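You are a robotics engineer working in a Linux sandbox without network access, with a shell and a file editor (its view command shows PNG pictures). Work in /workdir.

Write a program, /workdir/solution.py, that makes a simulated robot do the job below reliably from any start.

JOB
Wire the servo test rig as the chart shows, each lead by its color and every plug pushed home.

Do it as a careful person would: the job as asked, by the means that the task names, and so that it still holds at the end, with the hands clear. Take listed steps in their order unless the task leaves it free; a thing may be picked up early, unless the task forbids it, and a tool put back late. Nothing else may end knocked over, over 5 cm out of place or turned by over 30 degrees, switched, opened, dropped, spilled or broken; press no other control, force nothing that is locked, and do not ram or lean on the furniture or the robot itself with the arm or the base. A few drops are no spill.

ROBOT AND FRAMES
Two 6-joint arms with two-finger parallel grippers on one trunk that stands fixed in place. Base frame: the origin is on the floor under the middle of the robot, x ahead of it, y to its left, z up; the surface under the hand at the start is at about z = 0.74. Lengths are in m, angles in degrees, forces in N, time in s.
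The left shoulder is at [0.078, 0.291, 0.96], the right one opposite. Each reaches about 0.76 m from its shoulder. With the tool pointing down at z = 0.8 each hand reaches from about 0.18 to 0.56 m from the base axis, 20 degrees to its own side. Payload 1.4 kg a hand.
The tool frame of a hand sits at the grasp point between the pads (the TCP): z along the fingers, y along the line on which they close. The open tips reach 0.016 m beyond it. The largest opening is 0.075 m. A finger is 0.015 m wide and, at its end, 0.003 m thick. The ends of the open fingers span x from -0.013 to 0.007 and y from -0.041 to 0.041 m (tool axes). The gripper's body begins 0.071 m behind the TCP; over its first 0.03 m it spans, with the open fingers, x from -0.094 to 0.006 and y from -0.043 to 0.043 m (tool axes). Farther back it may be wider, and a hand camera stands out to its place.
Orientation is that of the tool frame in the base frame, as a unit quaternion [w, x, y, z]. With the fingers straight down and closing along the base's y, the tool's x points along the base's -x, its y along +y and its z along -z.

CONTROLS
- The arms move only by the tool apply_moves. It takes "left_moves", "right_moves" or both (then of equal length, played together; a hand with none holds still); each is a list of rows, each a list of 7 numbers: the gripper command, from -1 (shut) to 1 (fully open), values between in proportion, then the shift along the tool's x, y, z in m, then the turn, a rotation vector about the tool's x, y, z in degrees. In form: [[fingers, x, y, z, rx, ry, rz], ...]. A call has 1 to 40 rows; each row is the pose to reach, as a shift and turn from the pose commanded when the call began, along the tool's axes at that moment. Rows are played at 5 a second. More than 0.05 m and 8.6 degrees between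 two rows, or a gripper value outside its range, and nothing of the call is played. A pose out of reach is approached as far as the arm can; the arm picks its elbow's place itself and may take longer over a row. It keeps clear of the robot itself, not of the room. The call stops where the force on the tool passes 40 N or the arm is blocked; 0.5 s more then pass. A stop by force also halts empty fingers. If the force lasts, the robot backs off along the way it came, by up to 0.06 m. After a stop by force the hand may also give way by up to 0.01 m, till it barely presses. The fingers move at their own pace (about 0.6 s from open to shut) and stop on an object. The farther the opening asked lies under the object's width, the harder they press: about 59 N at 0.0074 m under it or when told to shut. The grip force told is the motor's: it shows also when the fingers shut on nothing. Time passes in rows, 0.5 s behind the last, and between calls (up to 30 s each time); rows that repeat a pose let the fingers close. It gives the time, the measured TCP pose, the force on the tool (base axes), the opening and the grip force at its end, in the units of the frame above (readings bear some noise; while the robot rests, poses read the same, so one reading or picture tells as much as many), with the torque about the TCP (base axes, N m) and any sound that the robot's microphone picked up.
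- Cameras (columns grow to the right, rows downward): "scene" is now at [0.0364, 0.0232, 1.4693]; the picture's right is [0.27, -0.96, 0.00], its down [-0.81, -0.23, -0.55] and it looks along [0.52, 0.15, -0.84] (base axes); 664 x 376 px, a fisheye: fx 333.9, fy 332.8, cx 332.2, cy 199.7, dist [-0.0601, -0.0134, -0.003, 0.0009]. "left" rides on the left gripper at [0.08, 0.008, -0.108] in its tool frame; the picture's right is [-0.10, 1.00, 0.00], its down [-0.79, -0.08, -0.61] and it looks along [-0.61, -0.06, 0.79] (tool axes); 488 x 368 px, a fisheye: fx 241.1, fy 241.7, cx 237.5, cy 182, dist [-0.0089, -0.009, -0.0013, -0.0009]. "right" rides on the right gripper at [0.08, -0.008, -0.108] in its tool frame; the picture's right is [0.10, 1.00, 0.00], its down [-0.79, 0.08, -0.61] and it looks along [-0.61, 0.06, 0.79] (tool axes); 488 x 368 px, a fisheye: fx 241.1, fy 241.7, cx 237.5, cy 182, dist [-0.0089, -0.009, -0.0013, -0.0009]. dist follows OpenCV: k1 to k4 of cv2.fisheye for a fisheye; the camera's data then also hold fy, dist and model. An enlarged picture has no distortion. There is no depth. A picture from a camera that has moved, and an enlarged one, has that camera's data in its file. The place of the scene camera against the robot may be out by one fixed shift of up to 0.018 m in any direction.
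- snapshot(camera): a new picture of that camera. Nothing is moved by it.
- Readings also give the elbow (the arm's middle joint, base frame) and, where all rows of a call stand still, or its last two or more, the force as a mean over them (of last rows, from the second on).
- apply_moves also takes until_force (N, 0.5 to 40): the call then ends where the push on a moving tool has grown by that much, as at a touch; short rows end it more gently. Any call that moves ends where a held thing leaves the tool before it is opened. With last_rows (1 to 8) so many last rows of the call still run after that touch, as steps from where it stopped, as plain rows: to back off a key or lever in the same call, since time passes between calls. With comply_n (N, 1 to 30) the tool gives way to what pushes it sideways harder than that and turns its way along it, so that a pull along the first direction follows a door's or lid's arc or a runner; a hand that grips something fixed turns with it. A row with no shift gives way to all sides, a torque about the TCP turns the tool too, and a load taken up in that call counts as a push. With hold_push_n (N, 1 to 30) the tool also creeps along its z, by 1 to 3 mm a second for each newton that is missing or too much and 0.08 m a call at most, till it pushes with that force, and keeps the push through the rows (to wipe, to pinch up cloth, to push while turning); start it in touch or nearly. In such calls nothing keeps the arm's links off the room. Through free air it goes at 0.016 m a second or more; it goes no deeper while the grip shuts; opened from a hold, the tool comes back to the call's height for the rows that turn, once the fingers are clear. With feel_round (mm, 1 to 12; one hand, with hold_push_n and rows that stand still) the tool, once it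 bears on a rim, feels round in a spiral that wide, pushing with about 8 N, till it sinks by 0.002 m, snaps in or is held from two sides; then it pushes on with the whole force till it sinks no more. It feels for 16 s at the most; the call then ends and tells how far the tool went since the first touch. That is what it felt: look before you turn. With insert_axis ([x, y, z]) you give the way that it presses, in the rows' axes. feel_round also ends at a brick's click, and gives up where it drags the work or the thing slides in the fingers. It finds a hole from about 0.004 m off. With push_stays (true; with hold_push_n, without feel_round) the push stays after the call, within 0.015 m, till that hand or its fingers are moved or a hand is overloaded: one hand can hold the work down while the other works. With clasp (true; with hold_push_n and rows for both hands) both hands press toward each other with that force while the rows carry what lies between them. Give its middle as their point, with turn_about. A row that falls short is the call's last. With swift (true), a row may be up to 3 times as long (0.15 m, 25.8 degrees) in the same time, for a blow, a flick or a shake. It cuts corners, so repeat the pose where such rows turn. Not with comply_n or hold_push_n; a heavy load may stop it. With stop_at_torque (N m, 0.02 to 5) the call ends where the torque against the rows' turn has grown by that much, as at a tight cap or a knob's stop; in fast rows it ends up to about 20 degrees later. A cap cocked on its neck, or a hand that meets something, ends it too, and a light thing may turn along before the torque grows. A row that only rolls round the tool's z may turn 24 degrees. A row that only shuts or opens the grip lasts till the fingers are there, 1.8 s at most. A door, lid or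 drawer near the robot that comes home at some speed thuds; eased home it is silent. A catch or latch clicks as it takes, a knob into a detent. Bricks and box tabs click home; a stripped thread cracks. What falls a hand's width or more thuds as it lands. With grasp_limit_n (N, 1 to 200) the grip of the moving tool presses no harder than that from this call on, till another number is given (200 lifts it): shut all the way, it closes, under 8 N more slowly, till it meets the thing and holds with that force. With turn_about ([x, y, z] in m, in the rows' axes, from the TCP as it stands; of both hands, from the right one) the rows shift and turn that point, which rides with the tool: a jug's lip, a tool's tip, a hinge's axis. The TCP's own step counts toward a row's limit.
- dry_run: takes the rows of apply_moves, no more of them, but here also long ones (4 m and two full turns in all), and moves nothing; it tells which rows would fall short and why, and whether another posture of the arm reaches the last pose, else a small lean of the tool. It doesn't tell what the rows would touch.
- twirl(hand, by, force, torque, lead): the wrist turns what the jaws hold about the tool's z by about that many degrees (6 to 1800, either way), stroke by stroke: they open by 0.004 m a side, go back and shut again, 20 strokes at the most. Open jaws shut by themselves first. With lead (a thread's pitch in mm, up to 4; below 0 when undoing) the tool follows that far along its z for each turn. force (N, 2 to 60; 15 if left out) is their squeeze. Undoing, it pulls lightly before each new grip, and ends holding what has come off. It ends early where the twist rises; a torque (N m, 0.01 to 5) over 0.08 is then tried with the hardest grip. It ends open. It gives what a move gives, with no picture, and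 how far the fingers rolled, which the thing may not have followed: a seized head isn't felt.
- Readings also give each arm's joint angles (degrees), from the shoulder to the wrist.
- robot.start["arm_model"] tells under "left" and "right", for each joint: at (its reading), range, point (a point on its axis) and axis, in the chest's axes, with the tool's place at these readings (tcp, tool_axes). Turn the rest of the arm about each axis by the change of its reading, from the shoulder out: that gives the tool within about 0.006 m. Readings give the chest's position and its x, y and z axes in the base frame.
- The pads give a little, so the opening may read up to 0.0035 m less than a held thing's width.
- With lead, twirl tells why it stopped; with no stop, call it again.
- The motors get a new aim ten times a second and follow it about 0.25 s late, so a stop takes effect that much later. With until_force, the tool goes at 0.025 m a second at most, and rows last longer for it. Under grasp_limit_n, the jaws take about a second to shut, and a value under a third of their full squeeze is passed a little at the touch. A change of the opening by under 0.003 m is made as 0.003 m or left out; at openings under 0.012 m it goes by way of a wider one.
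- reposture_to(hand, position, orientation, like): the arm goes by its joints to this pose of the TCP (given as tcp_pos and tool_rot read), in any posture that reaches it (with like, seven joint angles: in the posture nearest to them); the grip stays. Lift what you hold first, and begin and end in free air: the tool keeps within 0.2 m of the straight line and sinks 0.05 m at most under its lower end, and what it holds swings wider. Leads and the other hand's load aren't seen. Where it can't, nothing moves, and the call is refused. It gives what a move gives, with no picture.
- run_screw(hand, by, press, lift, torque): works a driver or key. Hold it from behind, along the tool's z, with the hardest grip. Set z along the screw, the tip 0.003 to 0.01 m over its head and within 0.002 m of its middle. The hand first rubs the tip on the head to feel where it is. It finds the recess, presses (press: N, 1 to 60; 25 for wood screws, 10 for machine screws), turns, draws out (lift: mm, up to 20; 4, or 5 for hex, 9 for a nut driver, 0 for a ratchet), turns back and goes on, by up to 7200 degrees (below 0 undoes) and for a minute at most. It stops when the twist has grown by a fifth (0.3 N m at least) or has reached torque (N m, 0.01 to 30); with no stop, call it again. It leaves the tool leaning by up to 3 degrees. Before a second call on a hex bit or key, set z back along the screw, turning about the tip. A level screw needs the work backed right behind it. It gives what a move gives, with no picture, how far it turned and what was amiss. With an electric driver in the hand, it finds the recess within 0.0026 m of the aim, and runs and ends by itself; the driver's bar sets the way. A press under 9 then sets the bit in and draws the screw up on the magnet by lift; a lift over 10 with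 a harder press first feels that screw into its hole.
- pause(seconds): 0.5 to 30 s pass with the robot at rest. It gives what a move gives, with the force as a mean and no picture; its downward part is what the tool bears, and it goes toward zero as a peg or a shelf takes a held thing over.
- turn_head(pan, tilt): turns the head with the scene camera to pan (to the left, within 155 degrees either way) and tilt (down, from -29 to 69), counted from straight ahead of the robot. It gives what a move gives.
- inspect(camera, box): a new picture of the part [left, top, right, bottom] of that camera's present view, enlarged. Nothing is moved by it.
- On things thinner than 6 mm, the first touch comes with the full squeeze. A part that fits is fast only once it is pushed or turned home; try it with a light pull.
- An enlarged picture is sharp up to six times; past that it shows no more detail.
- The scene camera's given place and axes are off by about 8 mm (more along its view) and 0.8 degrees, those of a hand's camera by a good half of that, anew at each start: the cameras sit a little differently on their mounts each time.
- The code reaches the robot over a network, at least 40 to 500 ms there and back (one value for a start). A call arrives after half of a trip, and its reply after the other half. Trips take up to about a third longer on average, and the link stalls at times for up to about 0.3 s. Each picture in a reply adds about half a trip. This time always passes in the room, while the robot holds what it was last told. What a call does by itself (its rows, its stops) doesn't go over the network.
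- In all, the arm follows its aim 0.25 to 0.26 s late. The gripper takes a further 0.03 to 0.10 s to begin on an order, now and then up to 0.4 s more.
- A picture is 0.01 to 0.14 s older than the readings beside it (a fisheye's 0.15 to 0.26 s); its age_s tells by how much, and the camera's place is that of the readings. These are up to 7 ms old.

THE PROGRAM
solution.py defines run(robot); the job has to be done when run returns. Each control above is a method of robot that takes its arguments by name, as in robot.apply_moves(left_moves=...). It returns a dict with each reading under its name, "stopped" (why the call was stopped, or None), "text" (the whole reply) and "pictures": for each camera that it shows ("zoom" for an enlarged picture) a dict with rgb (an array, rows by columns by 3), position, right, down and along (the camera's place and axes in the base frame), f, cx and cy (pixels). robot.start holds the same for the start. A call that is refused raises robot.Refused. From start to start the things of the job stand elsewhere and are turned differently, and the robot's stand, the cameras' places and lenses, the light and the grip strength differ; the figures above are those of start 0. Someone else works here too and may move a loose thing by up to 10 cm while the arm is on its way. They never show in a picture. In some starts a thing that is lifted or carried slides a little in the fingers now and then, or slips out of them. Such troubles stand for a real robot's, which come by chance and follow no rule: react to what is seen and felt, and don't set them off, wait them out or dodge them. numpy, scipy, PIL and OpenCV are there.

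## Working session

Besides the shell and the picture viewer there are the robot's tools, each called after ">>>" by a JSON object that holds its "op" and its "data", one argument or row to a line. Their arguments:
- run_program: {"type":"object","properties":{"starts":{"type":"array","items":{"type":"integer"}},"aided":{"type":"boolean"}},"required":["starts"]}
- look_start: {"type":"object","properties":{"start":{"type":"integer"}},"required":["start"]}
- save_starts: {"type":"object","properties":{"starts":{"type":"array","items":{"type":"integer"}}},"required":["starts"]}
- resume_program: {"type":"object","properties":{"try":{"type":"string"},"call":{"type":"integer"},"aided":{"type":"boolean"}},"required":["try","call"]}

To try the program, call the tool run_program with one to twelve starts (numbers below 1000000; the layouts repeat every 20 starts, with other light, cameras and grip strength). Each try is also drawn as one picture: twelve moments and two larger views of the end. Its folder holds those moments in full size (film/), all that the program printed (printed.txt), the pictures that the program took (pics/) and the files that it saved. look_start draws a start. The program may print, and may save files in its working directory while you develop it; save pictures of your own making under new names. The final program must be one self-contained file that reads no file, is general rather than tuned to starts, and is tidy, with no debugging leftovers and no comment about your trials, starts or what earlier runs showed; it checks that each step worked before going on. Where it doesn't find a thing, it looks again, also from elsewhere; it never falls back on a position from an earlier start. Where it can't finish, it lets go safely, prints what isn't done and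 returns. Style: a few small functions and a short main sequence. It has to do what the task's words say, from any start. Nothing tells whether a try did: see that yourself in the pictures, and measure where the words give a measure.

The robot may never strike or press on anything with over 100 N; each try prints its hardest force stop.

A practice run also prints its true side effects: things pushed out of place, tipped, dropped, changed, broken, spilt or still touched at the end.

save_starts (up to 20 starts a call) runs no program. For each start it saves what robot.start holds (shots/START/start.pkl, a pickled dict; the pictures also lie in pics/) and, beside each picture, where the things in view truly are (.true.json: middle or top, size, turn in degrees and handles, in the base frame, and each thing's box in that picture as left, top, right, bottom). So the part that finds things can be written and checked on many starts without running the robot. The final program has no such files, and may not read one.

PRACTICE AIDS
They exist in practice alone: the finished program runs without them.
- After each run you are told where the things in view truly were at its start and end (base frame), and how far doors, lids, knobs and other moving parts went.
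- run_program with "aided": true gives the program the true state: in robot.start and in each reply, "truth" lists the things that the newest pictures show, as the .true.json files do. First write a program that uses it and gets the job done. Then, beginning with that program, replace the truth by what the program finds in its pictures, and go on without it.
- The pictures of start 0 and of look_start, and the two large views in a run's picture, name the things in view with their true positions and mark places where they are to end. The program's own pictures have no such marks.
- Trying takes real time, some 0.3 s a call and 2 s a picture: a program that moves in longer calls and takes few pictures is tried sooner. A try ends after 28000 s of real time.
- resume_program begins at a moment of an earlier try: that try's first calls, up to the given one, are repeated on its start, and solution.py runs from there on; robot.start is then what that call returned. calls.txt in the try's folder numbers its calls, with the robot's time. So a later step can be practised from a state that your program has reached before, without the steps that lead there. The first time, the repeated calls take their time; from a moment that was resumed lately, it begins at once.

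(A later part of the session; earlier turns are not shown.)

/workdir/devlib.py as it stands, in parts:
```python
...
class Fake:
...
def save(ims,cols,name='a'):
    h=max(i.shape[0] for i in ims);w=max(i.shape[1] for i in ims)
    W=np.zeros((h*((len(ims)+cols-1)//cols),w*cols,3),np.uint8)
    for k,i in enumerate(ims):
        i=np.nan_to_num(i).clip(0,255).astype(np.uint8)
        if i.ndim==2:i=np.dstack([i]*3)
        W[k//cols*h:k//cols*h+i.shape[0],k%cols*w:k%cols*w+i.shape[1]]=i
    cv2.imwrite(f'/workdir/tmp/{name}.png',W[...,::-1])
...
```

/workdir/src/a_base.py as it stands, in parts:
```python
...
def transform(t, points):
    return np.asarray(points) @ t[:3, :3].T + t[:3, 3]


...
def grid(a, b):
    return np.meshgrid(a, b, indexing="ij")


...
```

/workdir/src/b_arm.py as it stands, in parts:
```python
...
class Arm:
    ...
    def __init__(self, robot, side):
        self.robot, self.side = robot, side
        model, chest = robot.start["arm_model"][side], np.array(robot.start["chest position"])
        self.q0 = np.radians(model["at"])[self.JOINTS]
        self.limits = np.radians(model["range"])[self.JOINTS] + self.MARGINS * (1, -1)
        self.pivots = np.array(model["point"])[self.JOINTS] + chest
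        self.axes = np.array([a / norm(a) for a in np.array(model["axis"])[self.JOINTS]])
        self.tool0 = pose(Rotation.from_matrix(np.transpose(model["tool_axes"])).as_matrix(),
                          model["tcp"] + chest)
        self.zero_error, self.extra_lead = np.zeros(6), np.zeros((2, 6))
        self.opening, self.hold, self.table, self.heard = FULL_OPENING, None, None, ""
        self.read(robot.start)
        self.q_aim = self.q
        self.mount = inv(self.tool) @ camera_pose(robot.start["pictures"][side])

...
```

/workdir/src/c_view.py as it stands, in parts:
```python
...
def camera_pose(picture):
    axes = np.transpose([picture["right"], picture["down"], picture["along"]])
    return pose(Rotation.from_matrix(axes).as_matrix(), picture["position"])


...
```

View /workdir/tmp/a.png

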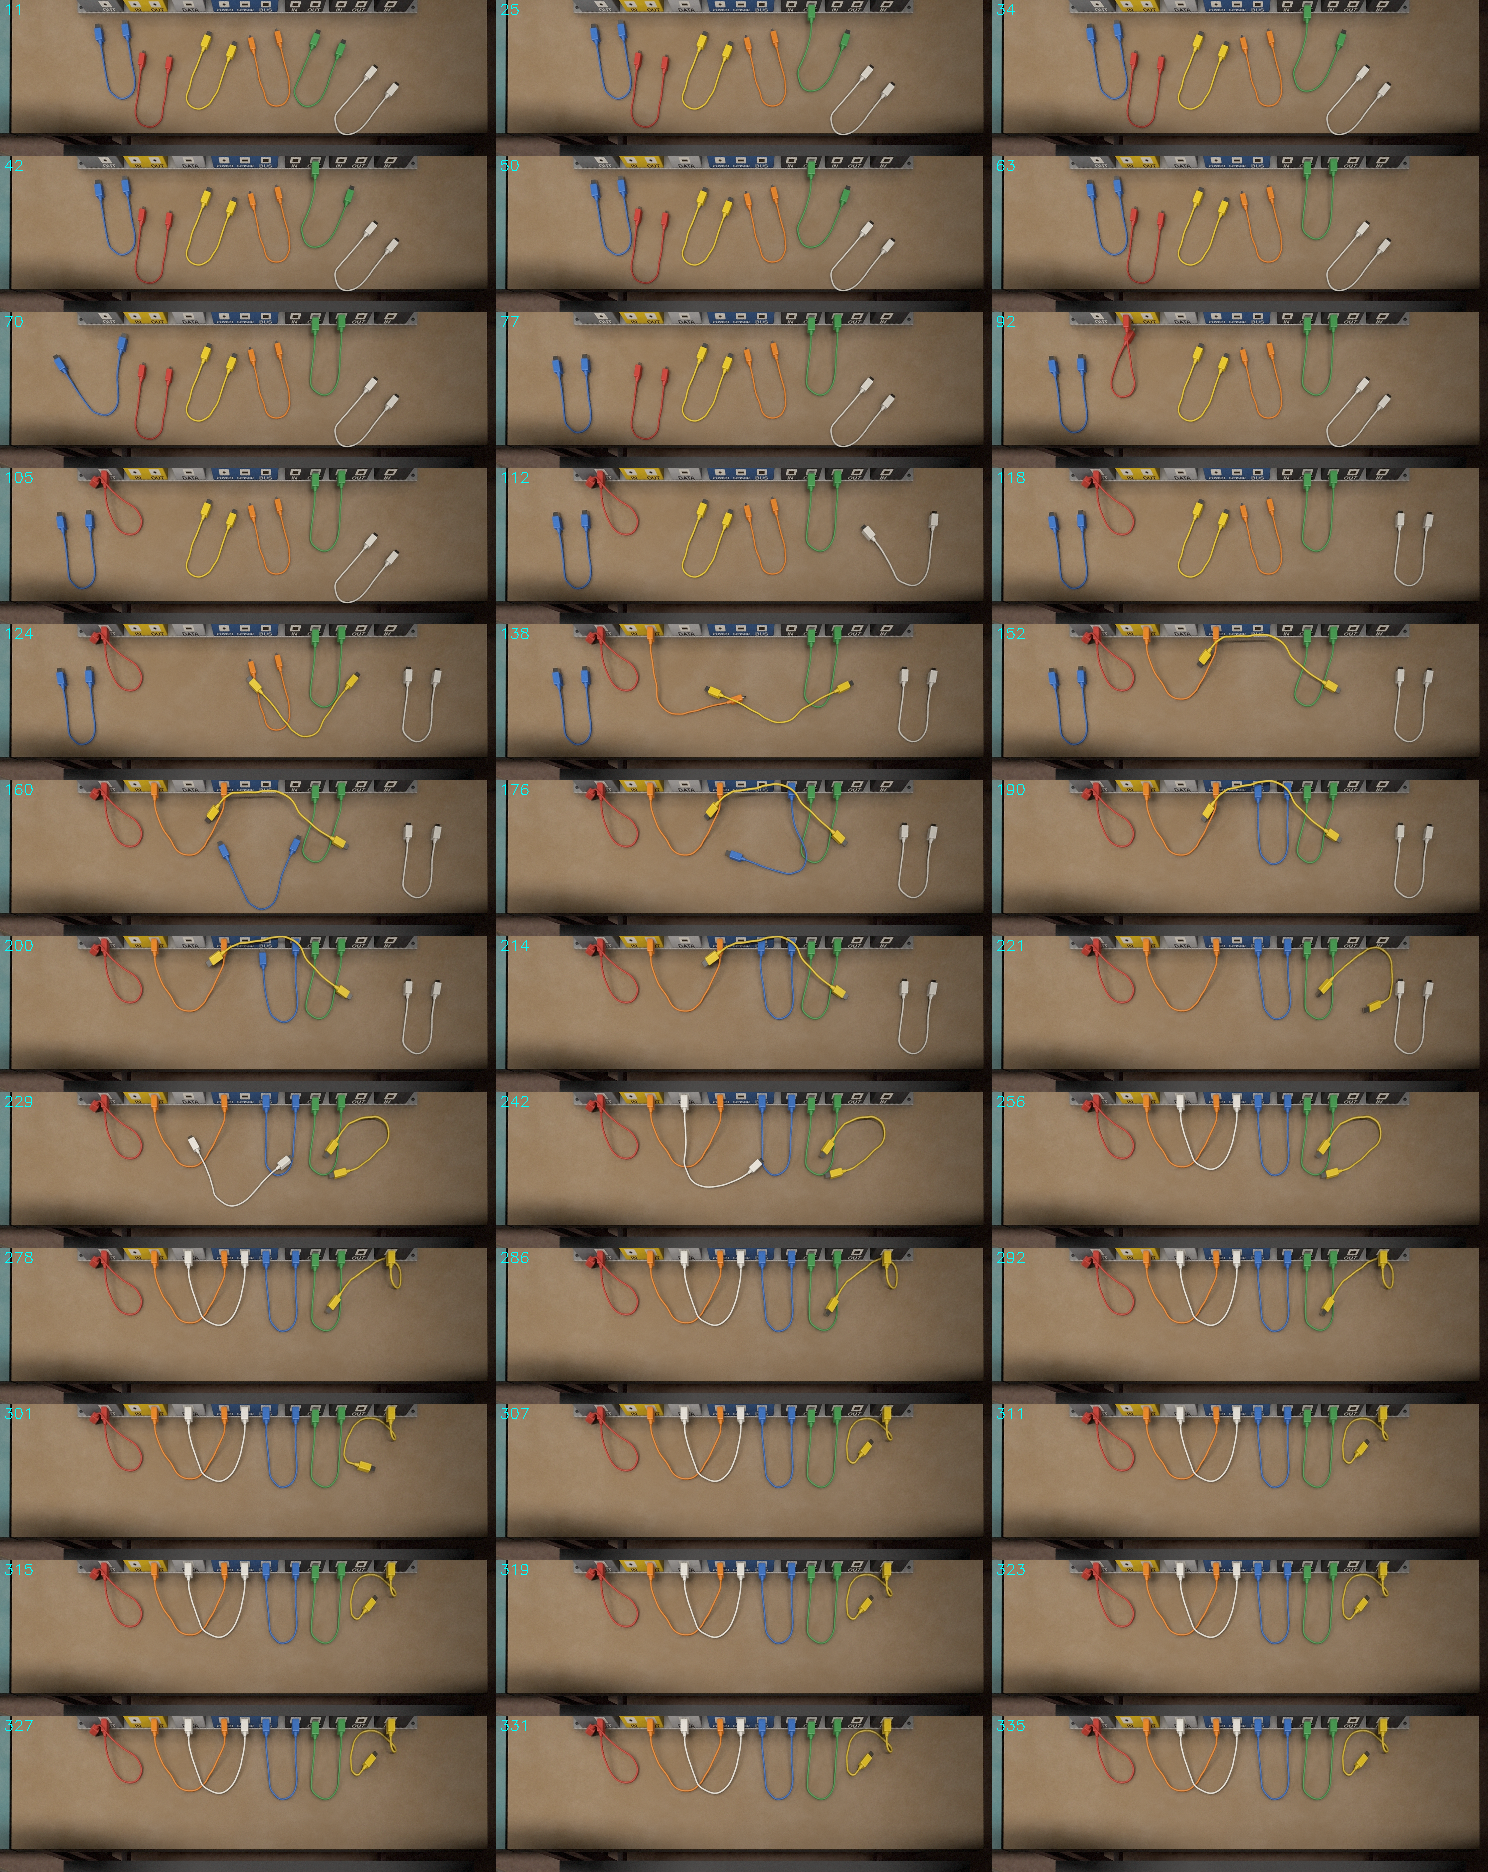

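```bash
cd /workdir && cat > tmp/t.py <<'E'
from devlib import *
import json
ims=[]
for k in range(20):
    st=Fake(k).start; p=st['pictures']['scene']
    cam=camera_pose(p)
    x,y=grid(np.arange(0.58,0.15,-0.0025),np.arange(0.75,-0.55,-0.0025)); pts=np.dstack([x,y,0*x+0.747])
    q=transform(inv(cam),pts); r=np.hypot(q[...,0],q[...,1]); th=np.arctan2(r,q[...,2]); d=p['dist']
    td=th*(1+d[0]*th**2+d[1]*th**4+d[2]*th**6+d[3]*th**8)
    uv=np.dstack([q[...,0]/r*td*p['f']+p['cx'],q[...,1]/r*td*p.get('fy',p['f'])+p['cy']]).astype(np.float32)
    im=cv2.remap(p['rgb'],uv,None,cv2.INTER_CUBIC); cv2.putText(im,str(k),(3,14),0,0.5,(0,255,255),1); ims.append(im)
save(ims,3)
E
./py tmp/t.py; ls runs | tr '\n' ' '
```

```text
002_start1 003_start0 004_start0 005_start0 006_start0 007_start0 008_start0 009_start0 010_start0 011_start0 012_start0 013_start1 013_start10 013_start2 013_start3 013_start4 013_start5 013_start6 013_start7 013_start8 013_start9 014_start0 014_start1 015_start1 016_start1 017_start1 018_start0 018_start1 018_start2 018_start3 018_start4 018_start5 019_start2 020_start0 020_start1 020_start2 020_start3 020_start4 020_start5 020_start6 020_start7 021_start10 021_start11 021_start12 021_start13 021_start8 021_start9 022_start0 022_start14 022_start5 
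```

View /workdir/tmp/a.png

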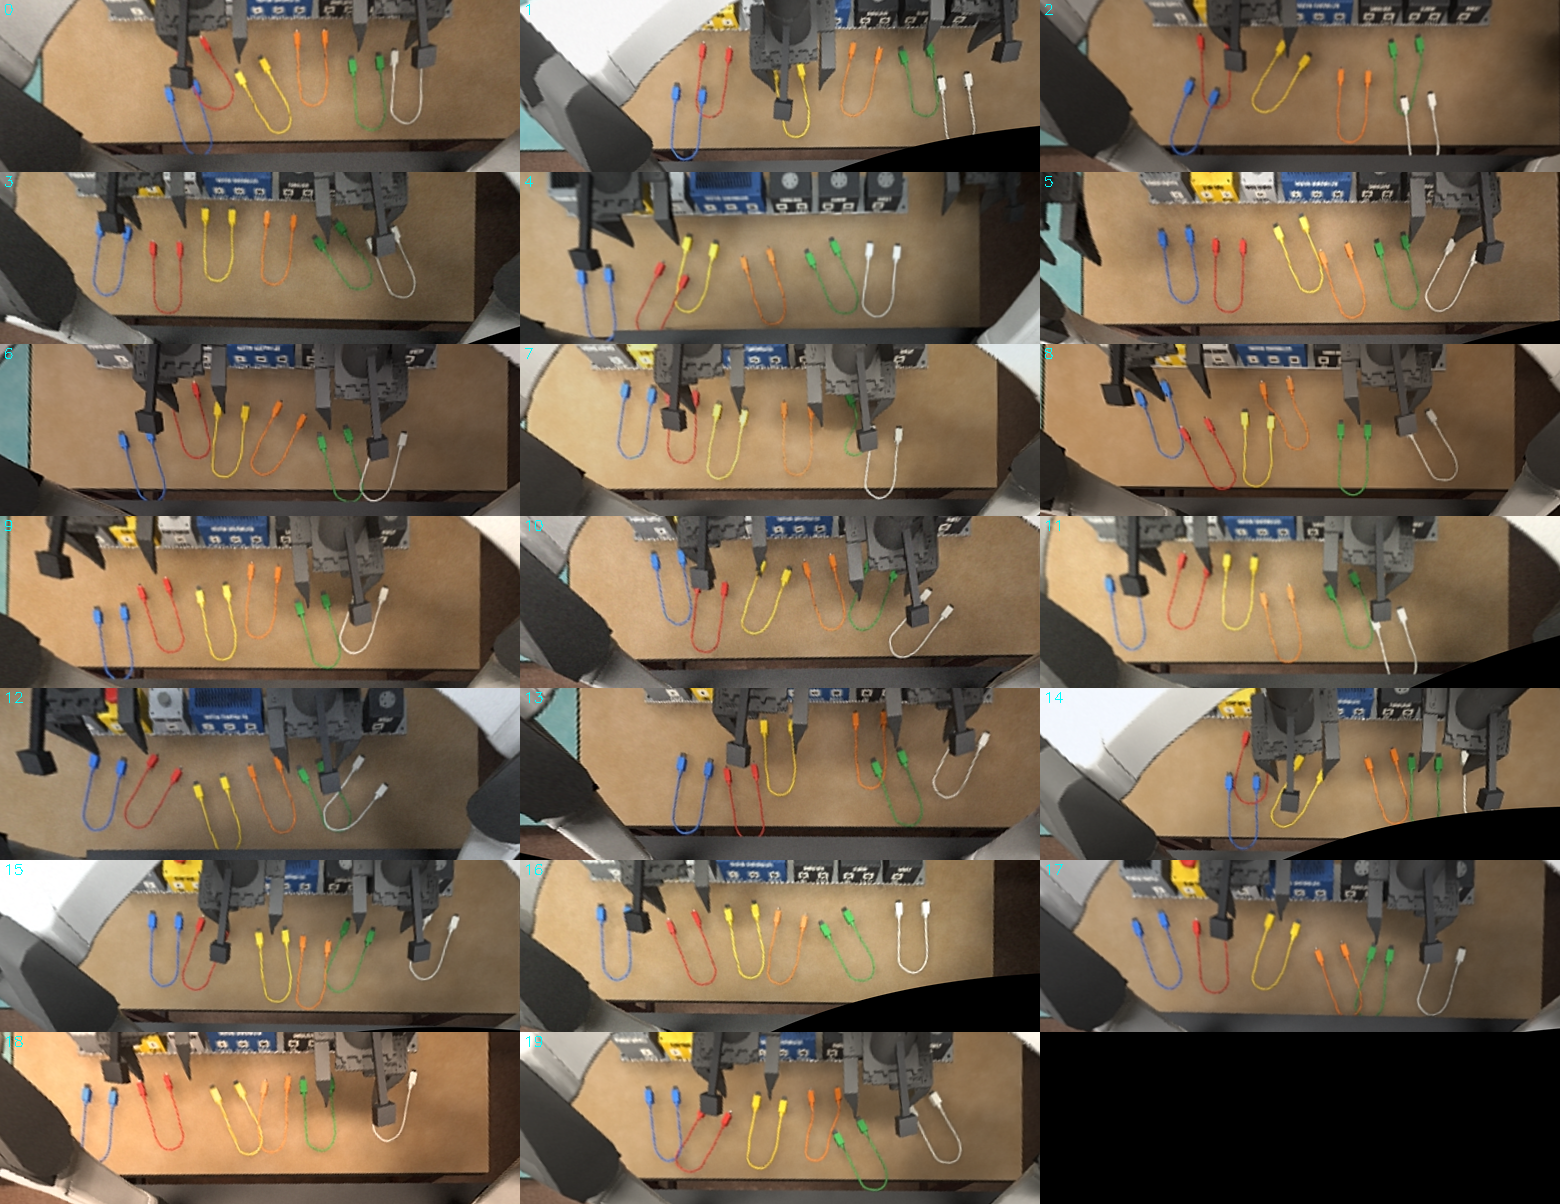

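```bash
cd /workdir && cat src/x_key.py | head -50; awk '/view 152/,/view 160/' runs/021_start10/log.txt | grep -v seats | cut -c1-150 | tail -12; cat res.py
```

```text
def run(robot):
    site = Site(robot)
    site.survey(site.scene_views())
    y0 = site.rig[1, 3]
    mode = DEV['mode'] = int(abs(robot.start['left_tcp_pos'][1]) * 1e4) % 2
    arm = site.arms[1]
    for colour, socket in (('white', None), ('green', 9)):
        plug = min((p for p in site.loose if p.colour == colour), key=lambda p: site.local(p.pose)[1])
        way = 1 if mode else -1
        for count in range(2):
            try:
                with site.using(arm):
                    hold = next(h for h in HOLDS if can_hold(site, arm, plug.pose, h))
                    hold = take(arm, colour, look_at(arm, plug, hold), hold)
                    dev_print('XX', colour, count, 'width', arm.width, 'view', len(DEV['views']))
                    roll_over(site, arm, hold, way)
                    place = (arm.tool @ inv(hold))[:3, 3]
                    arm.look(place, 20)
                    arm.grip(arm.width + 0.012)
                    arm.look(place, 20)
                    arm.move(step(z=0.005) @ arm.tool @ step(z=-0.03), stride=0.015)
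                    arm.look(place, 20)
            except Setback as s:
                dev_print('XX setback', s)
            site.survey(site.scene_views())
            plug = min((p for p in site.loose if p.colour == colour), key=lambda p: apart(p.pose, plug.pose))
        if colour == 'green':
            try:
                wire(site, plug, socket)
            except Setback as s:
                dev_print('XX setback', s)
        else:
            white = plug
    site.survey(site.scene_views())
    try:
        plug = min((p for p in site.loose if p.colour == 'white'), key=lambda p: apart(p.pose, white.pose))
        with site.using(arm):
            pick(site, arm, plug, HOLD)
            plug_in(site, arm, 5, 0.12)
    except Setback as s:
        dev_print('XX setback', s)
    dev_dump()
   find0.10 #155 blue score 0.98 share 1.00 [408.67 445.6  745.35] [ 0.21 -3.78] 3.6
   chosen #155 blue score 0.97 share 0.00 [408.61 445.59 745.47] [ 0.09 -3.15] 3.5
   find0.02 #156 blue score 0.72 share 0.83 [413.5  445.29 744.23] [ 0.24 -1.83] 4.5
   pick miss 0 [-4.39  1.91  7.82  0.11 -1.47 -0.88]
   find0.02 #157 blue score 0.74 share 0.90 [408.72 445.62 745.85] [ 1.36 -0.08] 3.4
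   pick miss 1 [ 3.83  0.14 -1.13  0.04 -1.84  1.26]
   find0.02 #158 blue score 0.75 share 0.77 [408.87 445.51 745.85] [ 1.12 -0.08] 3.2
   pick miss 2 [-0.6   0.17 -0.29  0.09 -0.06  0.15]
   width 0.016
   laid [382.48 -72.86 751.51]
SETBACK blue out of reach
STEP t 884.7 view 160 wired [0, 1, 2, 4, 9]
import sys,re,glob
for f in sorted(glob.glob('runs/%s*/log.txt'%sys.argv[1])):
    k=f.split('start')[1].split('/')[0]; out=''; L=open(f).read().split('\n'); first=True
    for i,l in enumerate(L):
        if l.startswith(('WIRE','PRESS')): first=True
        if 'RESULT' in l:
            w=l.replace('[',' ').replace(']',' ').split()
            aim=list(map(float,w[7:9])); end=list(map(float,w[10:13]))
            if first: out+='\n %s %s %s%s:'%(k,w[1][0],w[2][:3],w[3]); first=False
            out+=' %s(%.1f %.1f|%.1f %.1f %.1f)'%('OK' if w[5]=='True' else 'x',*aim,*end)
    print(out,end='')
print()
```

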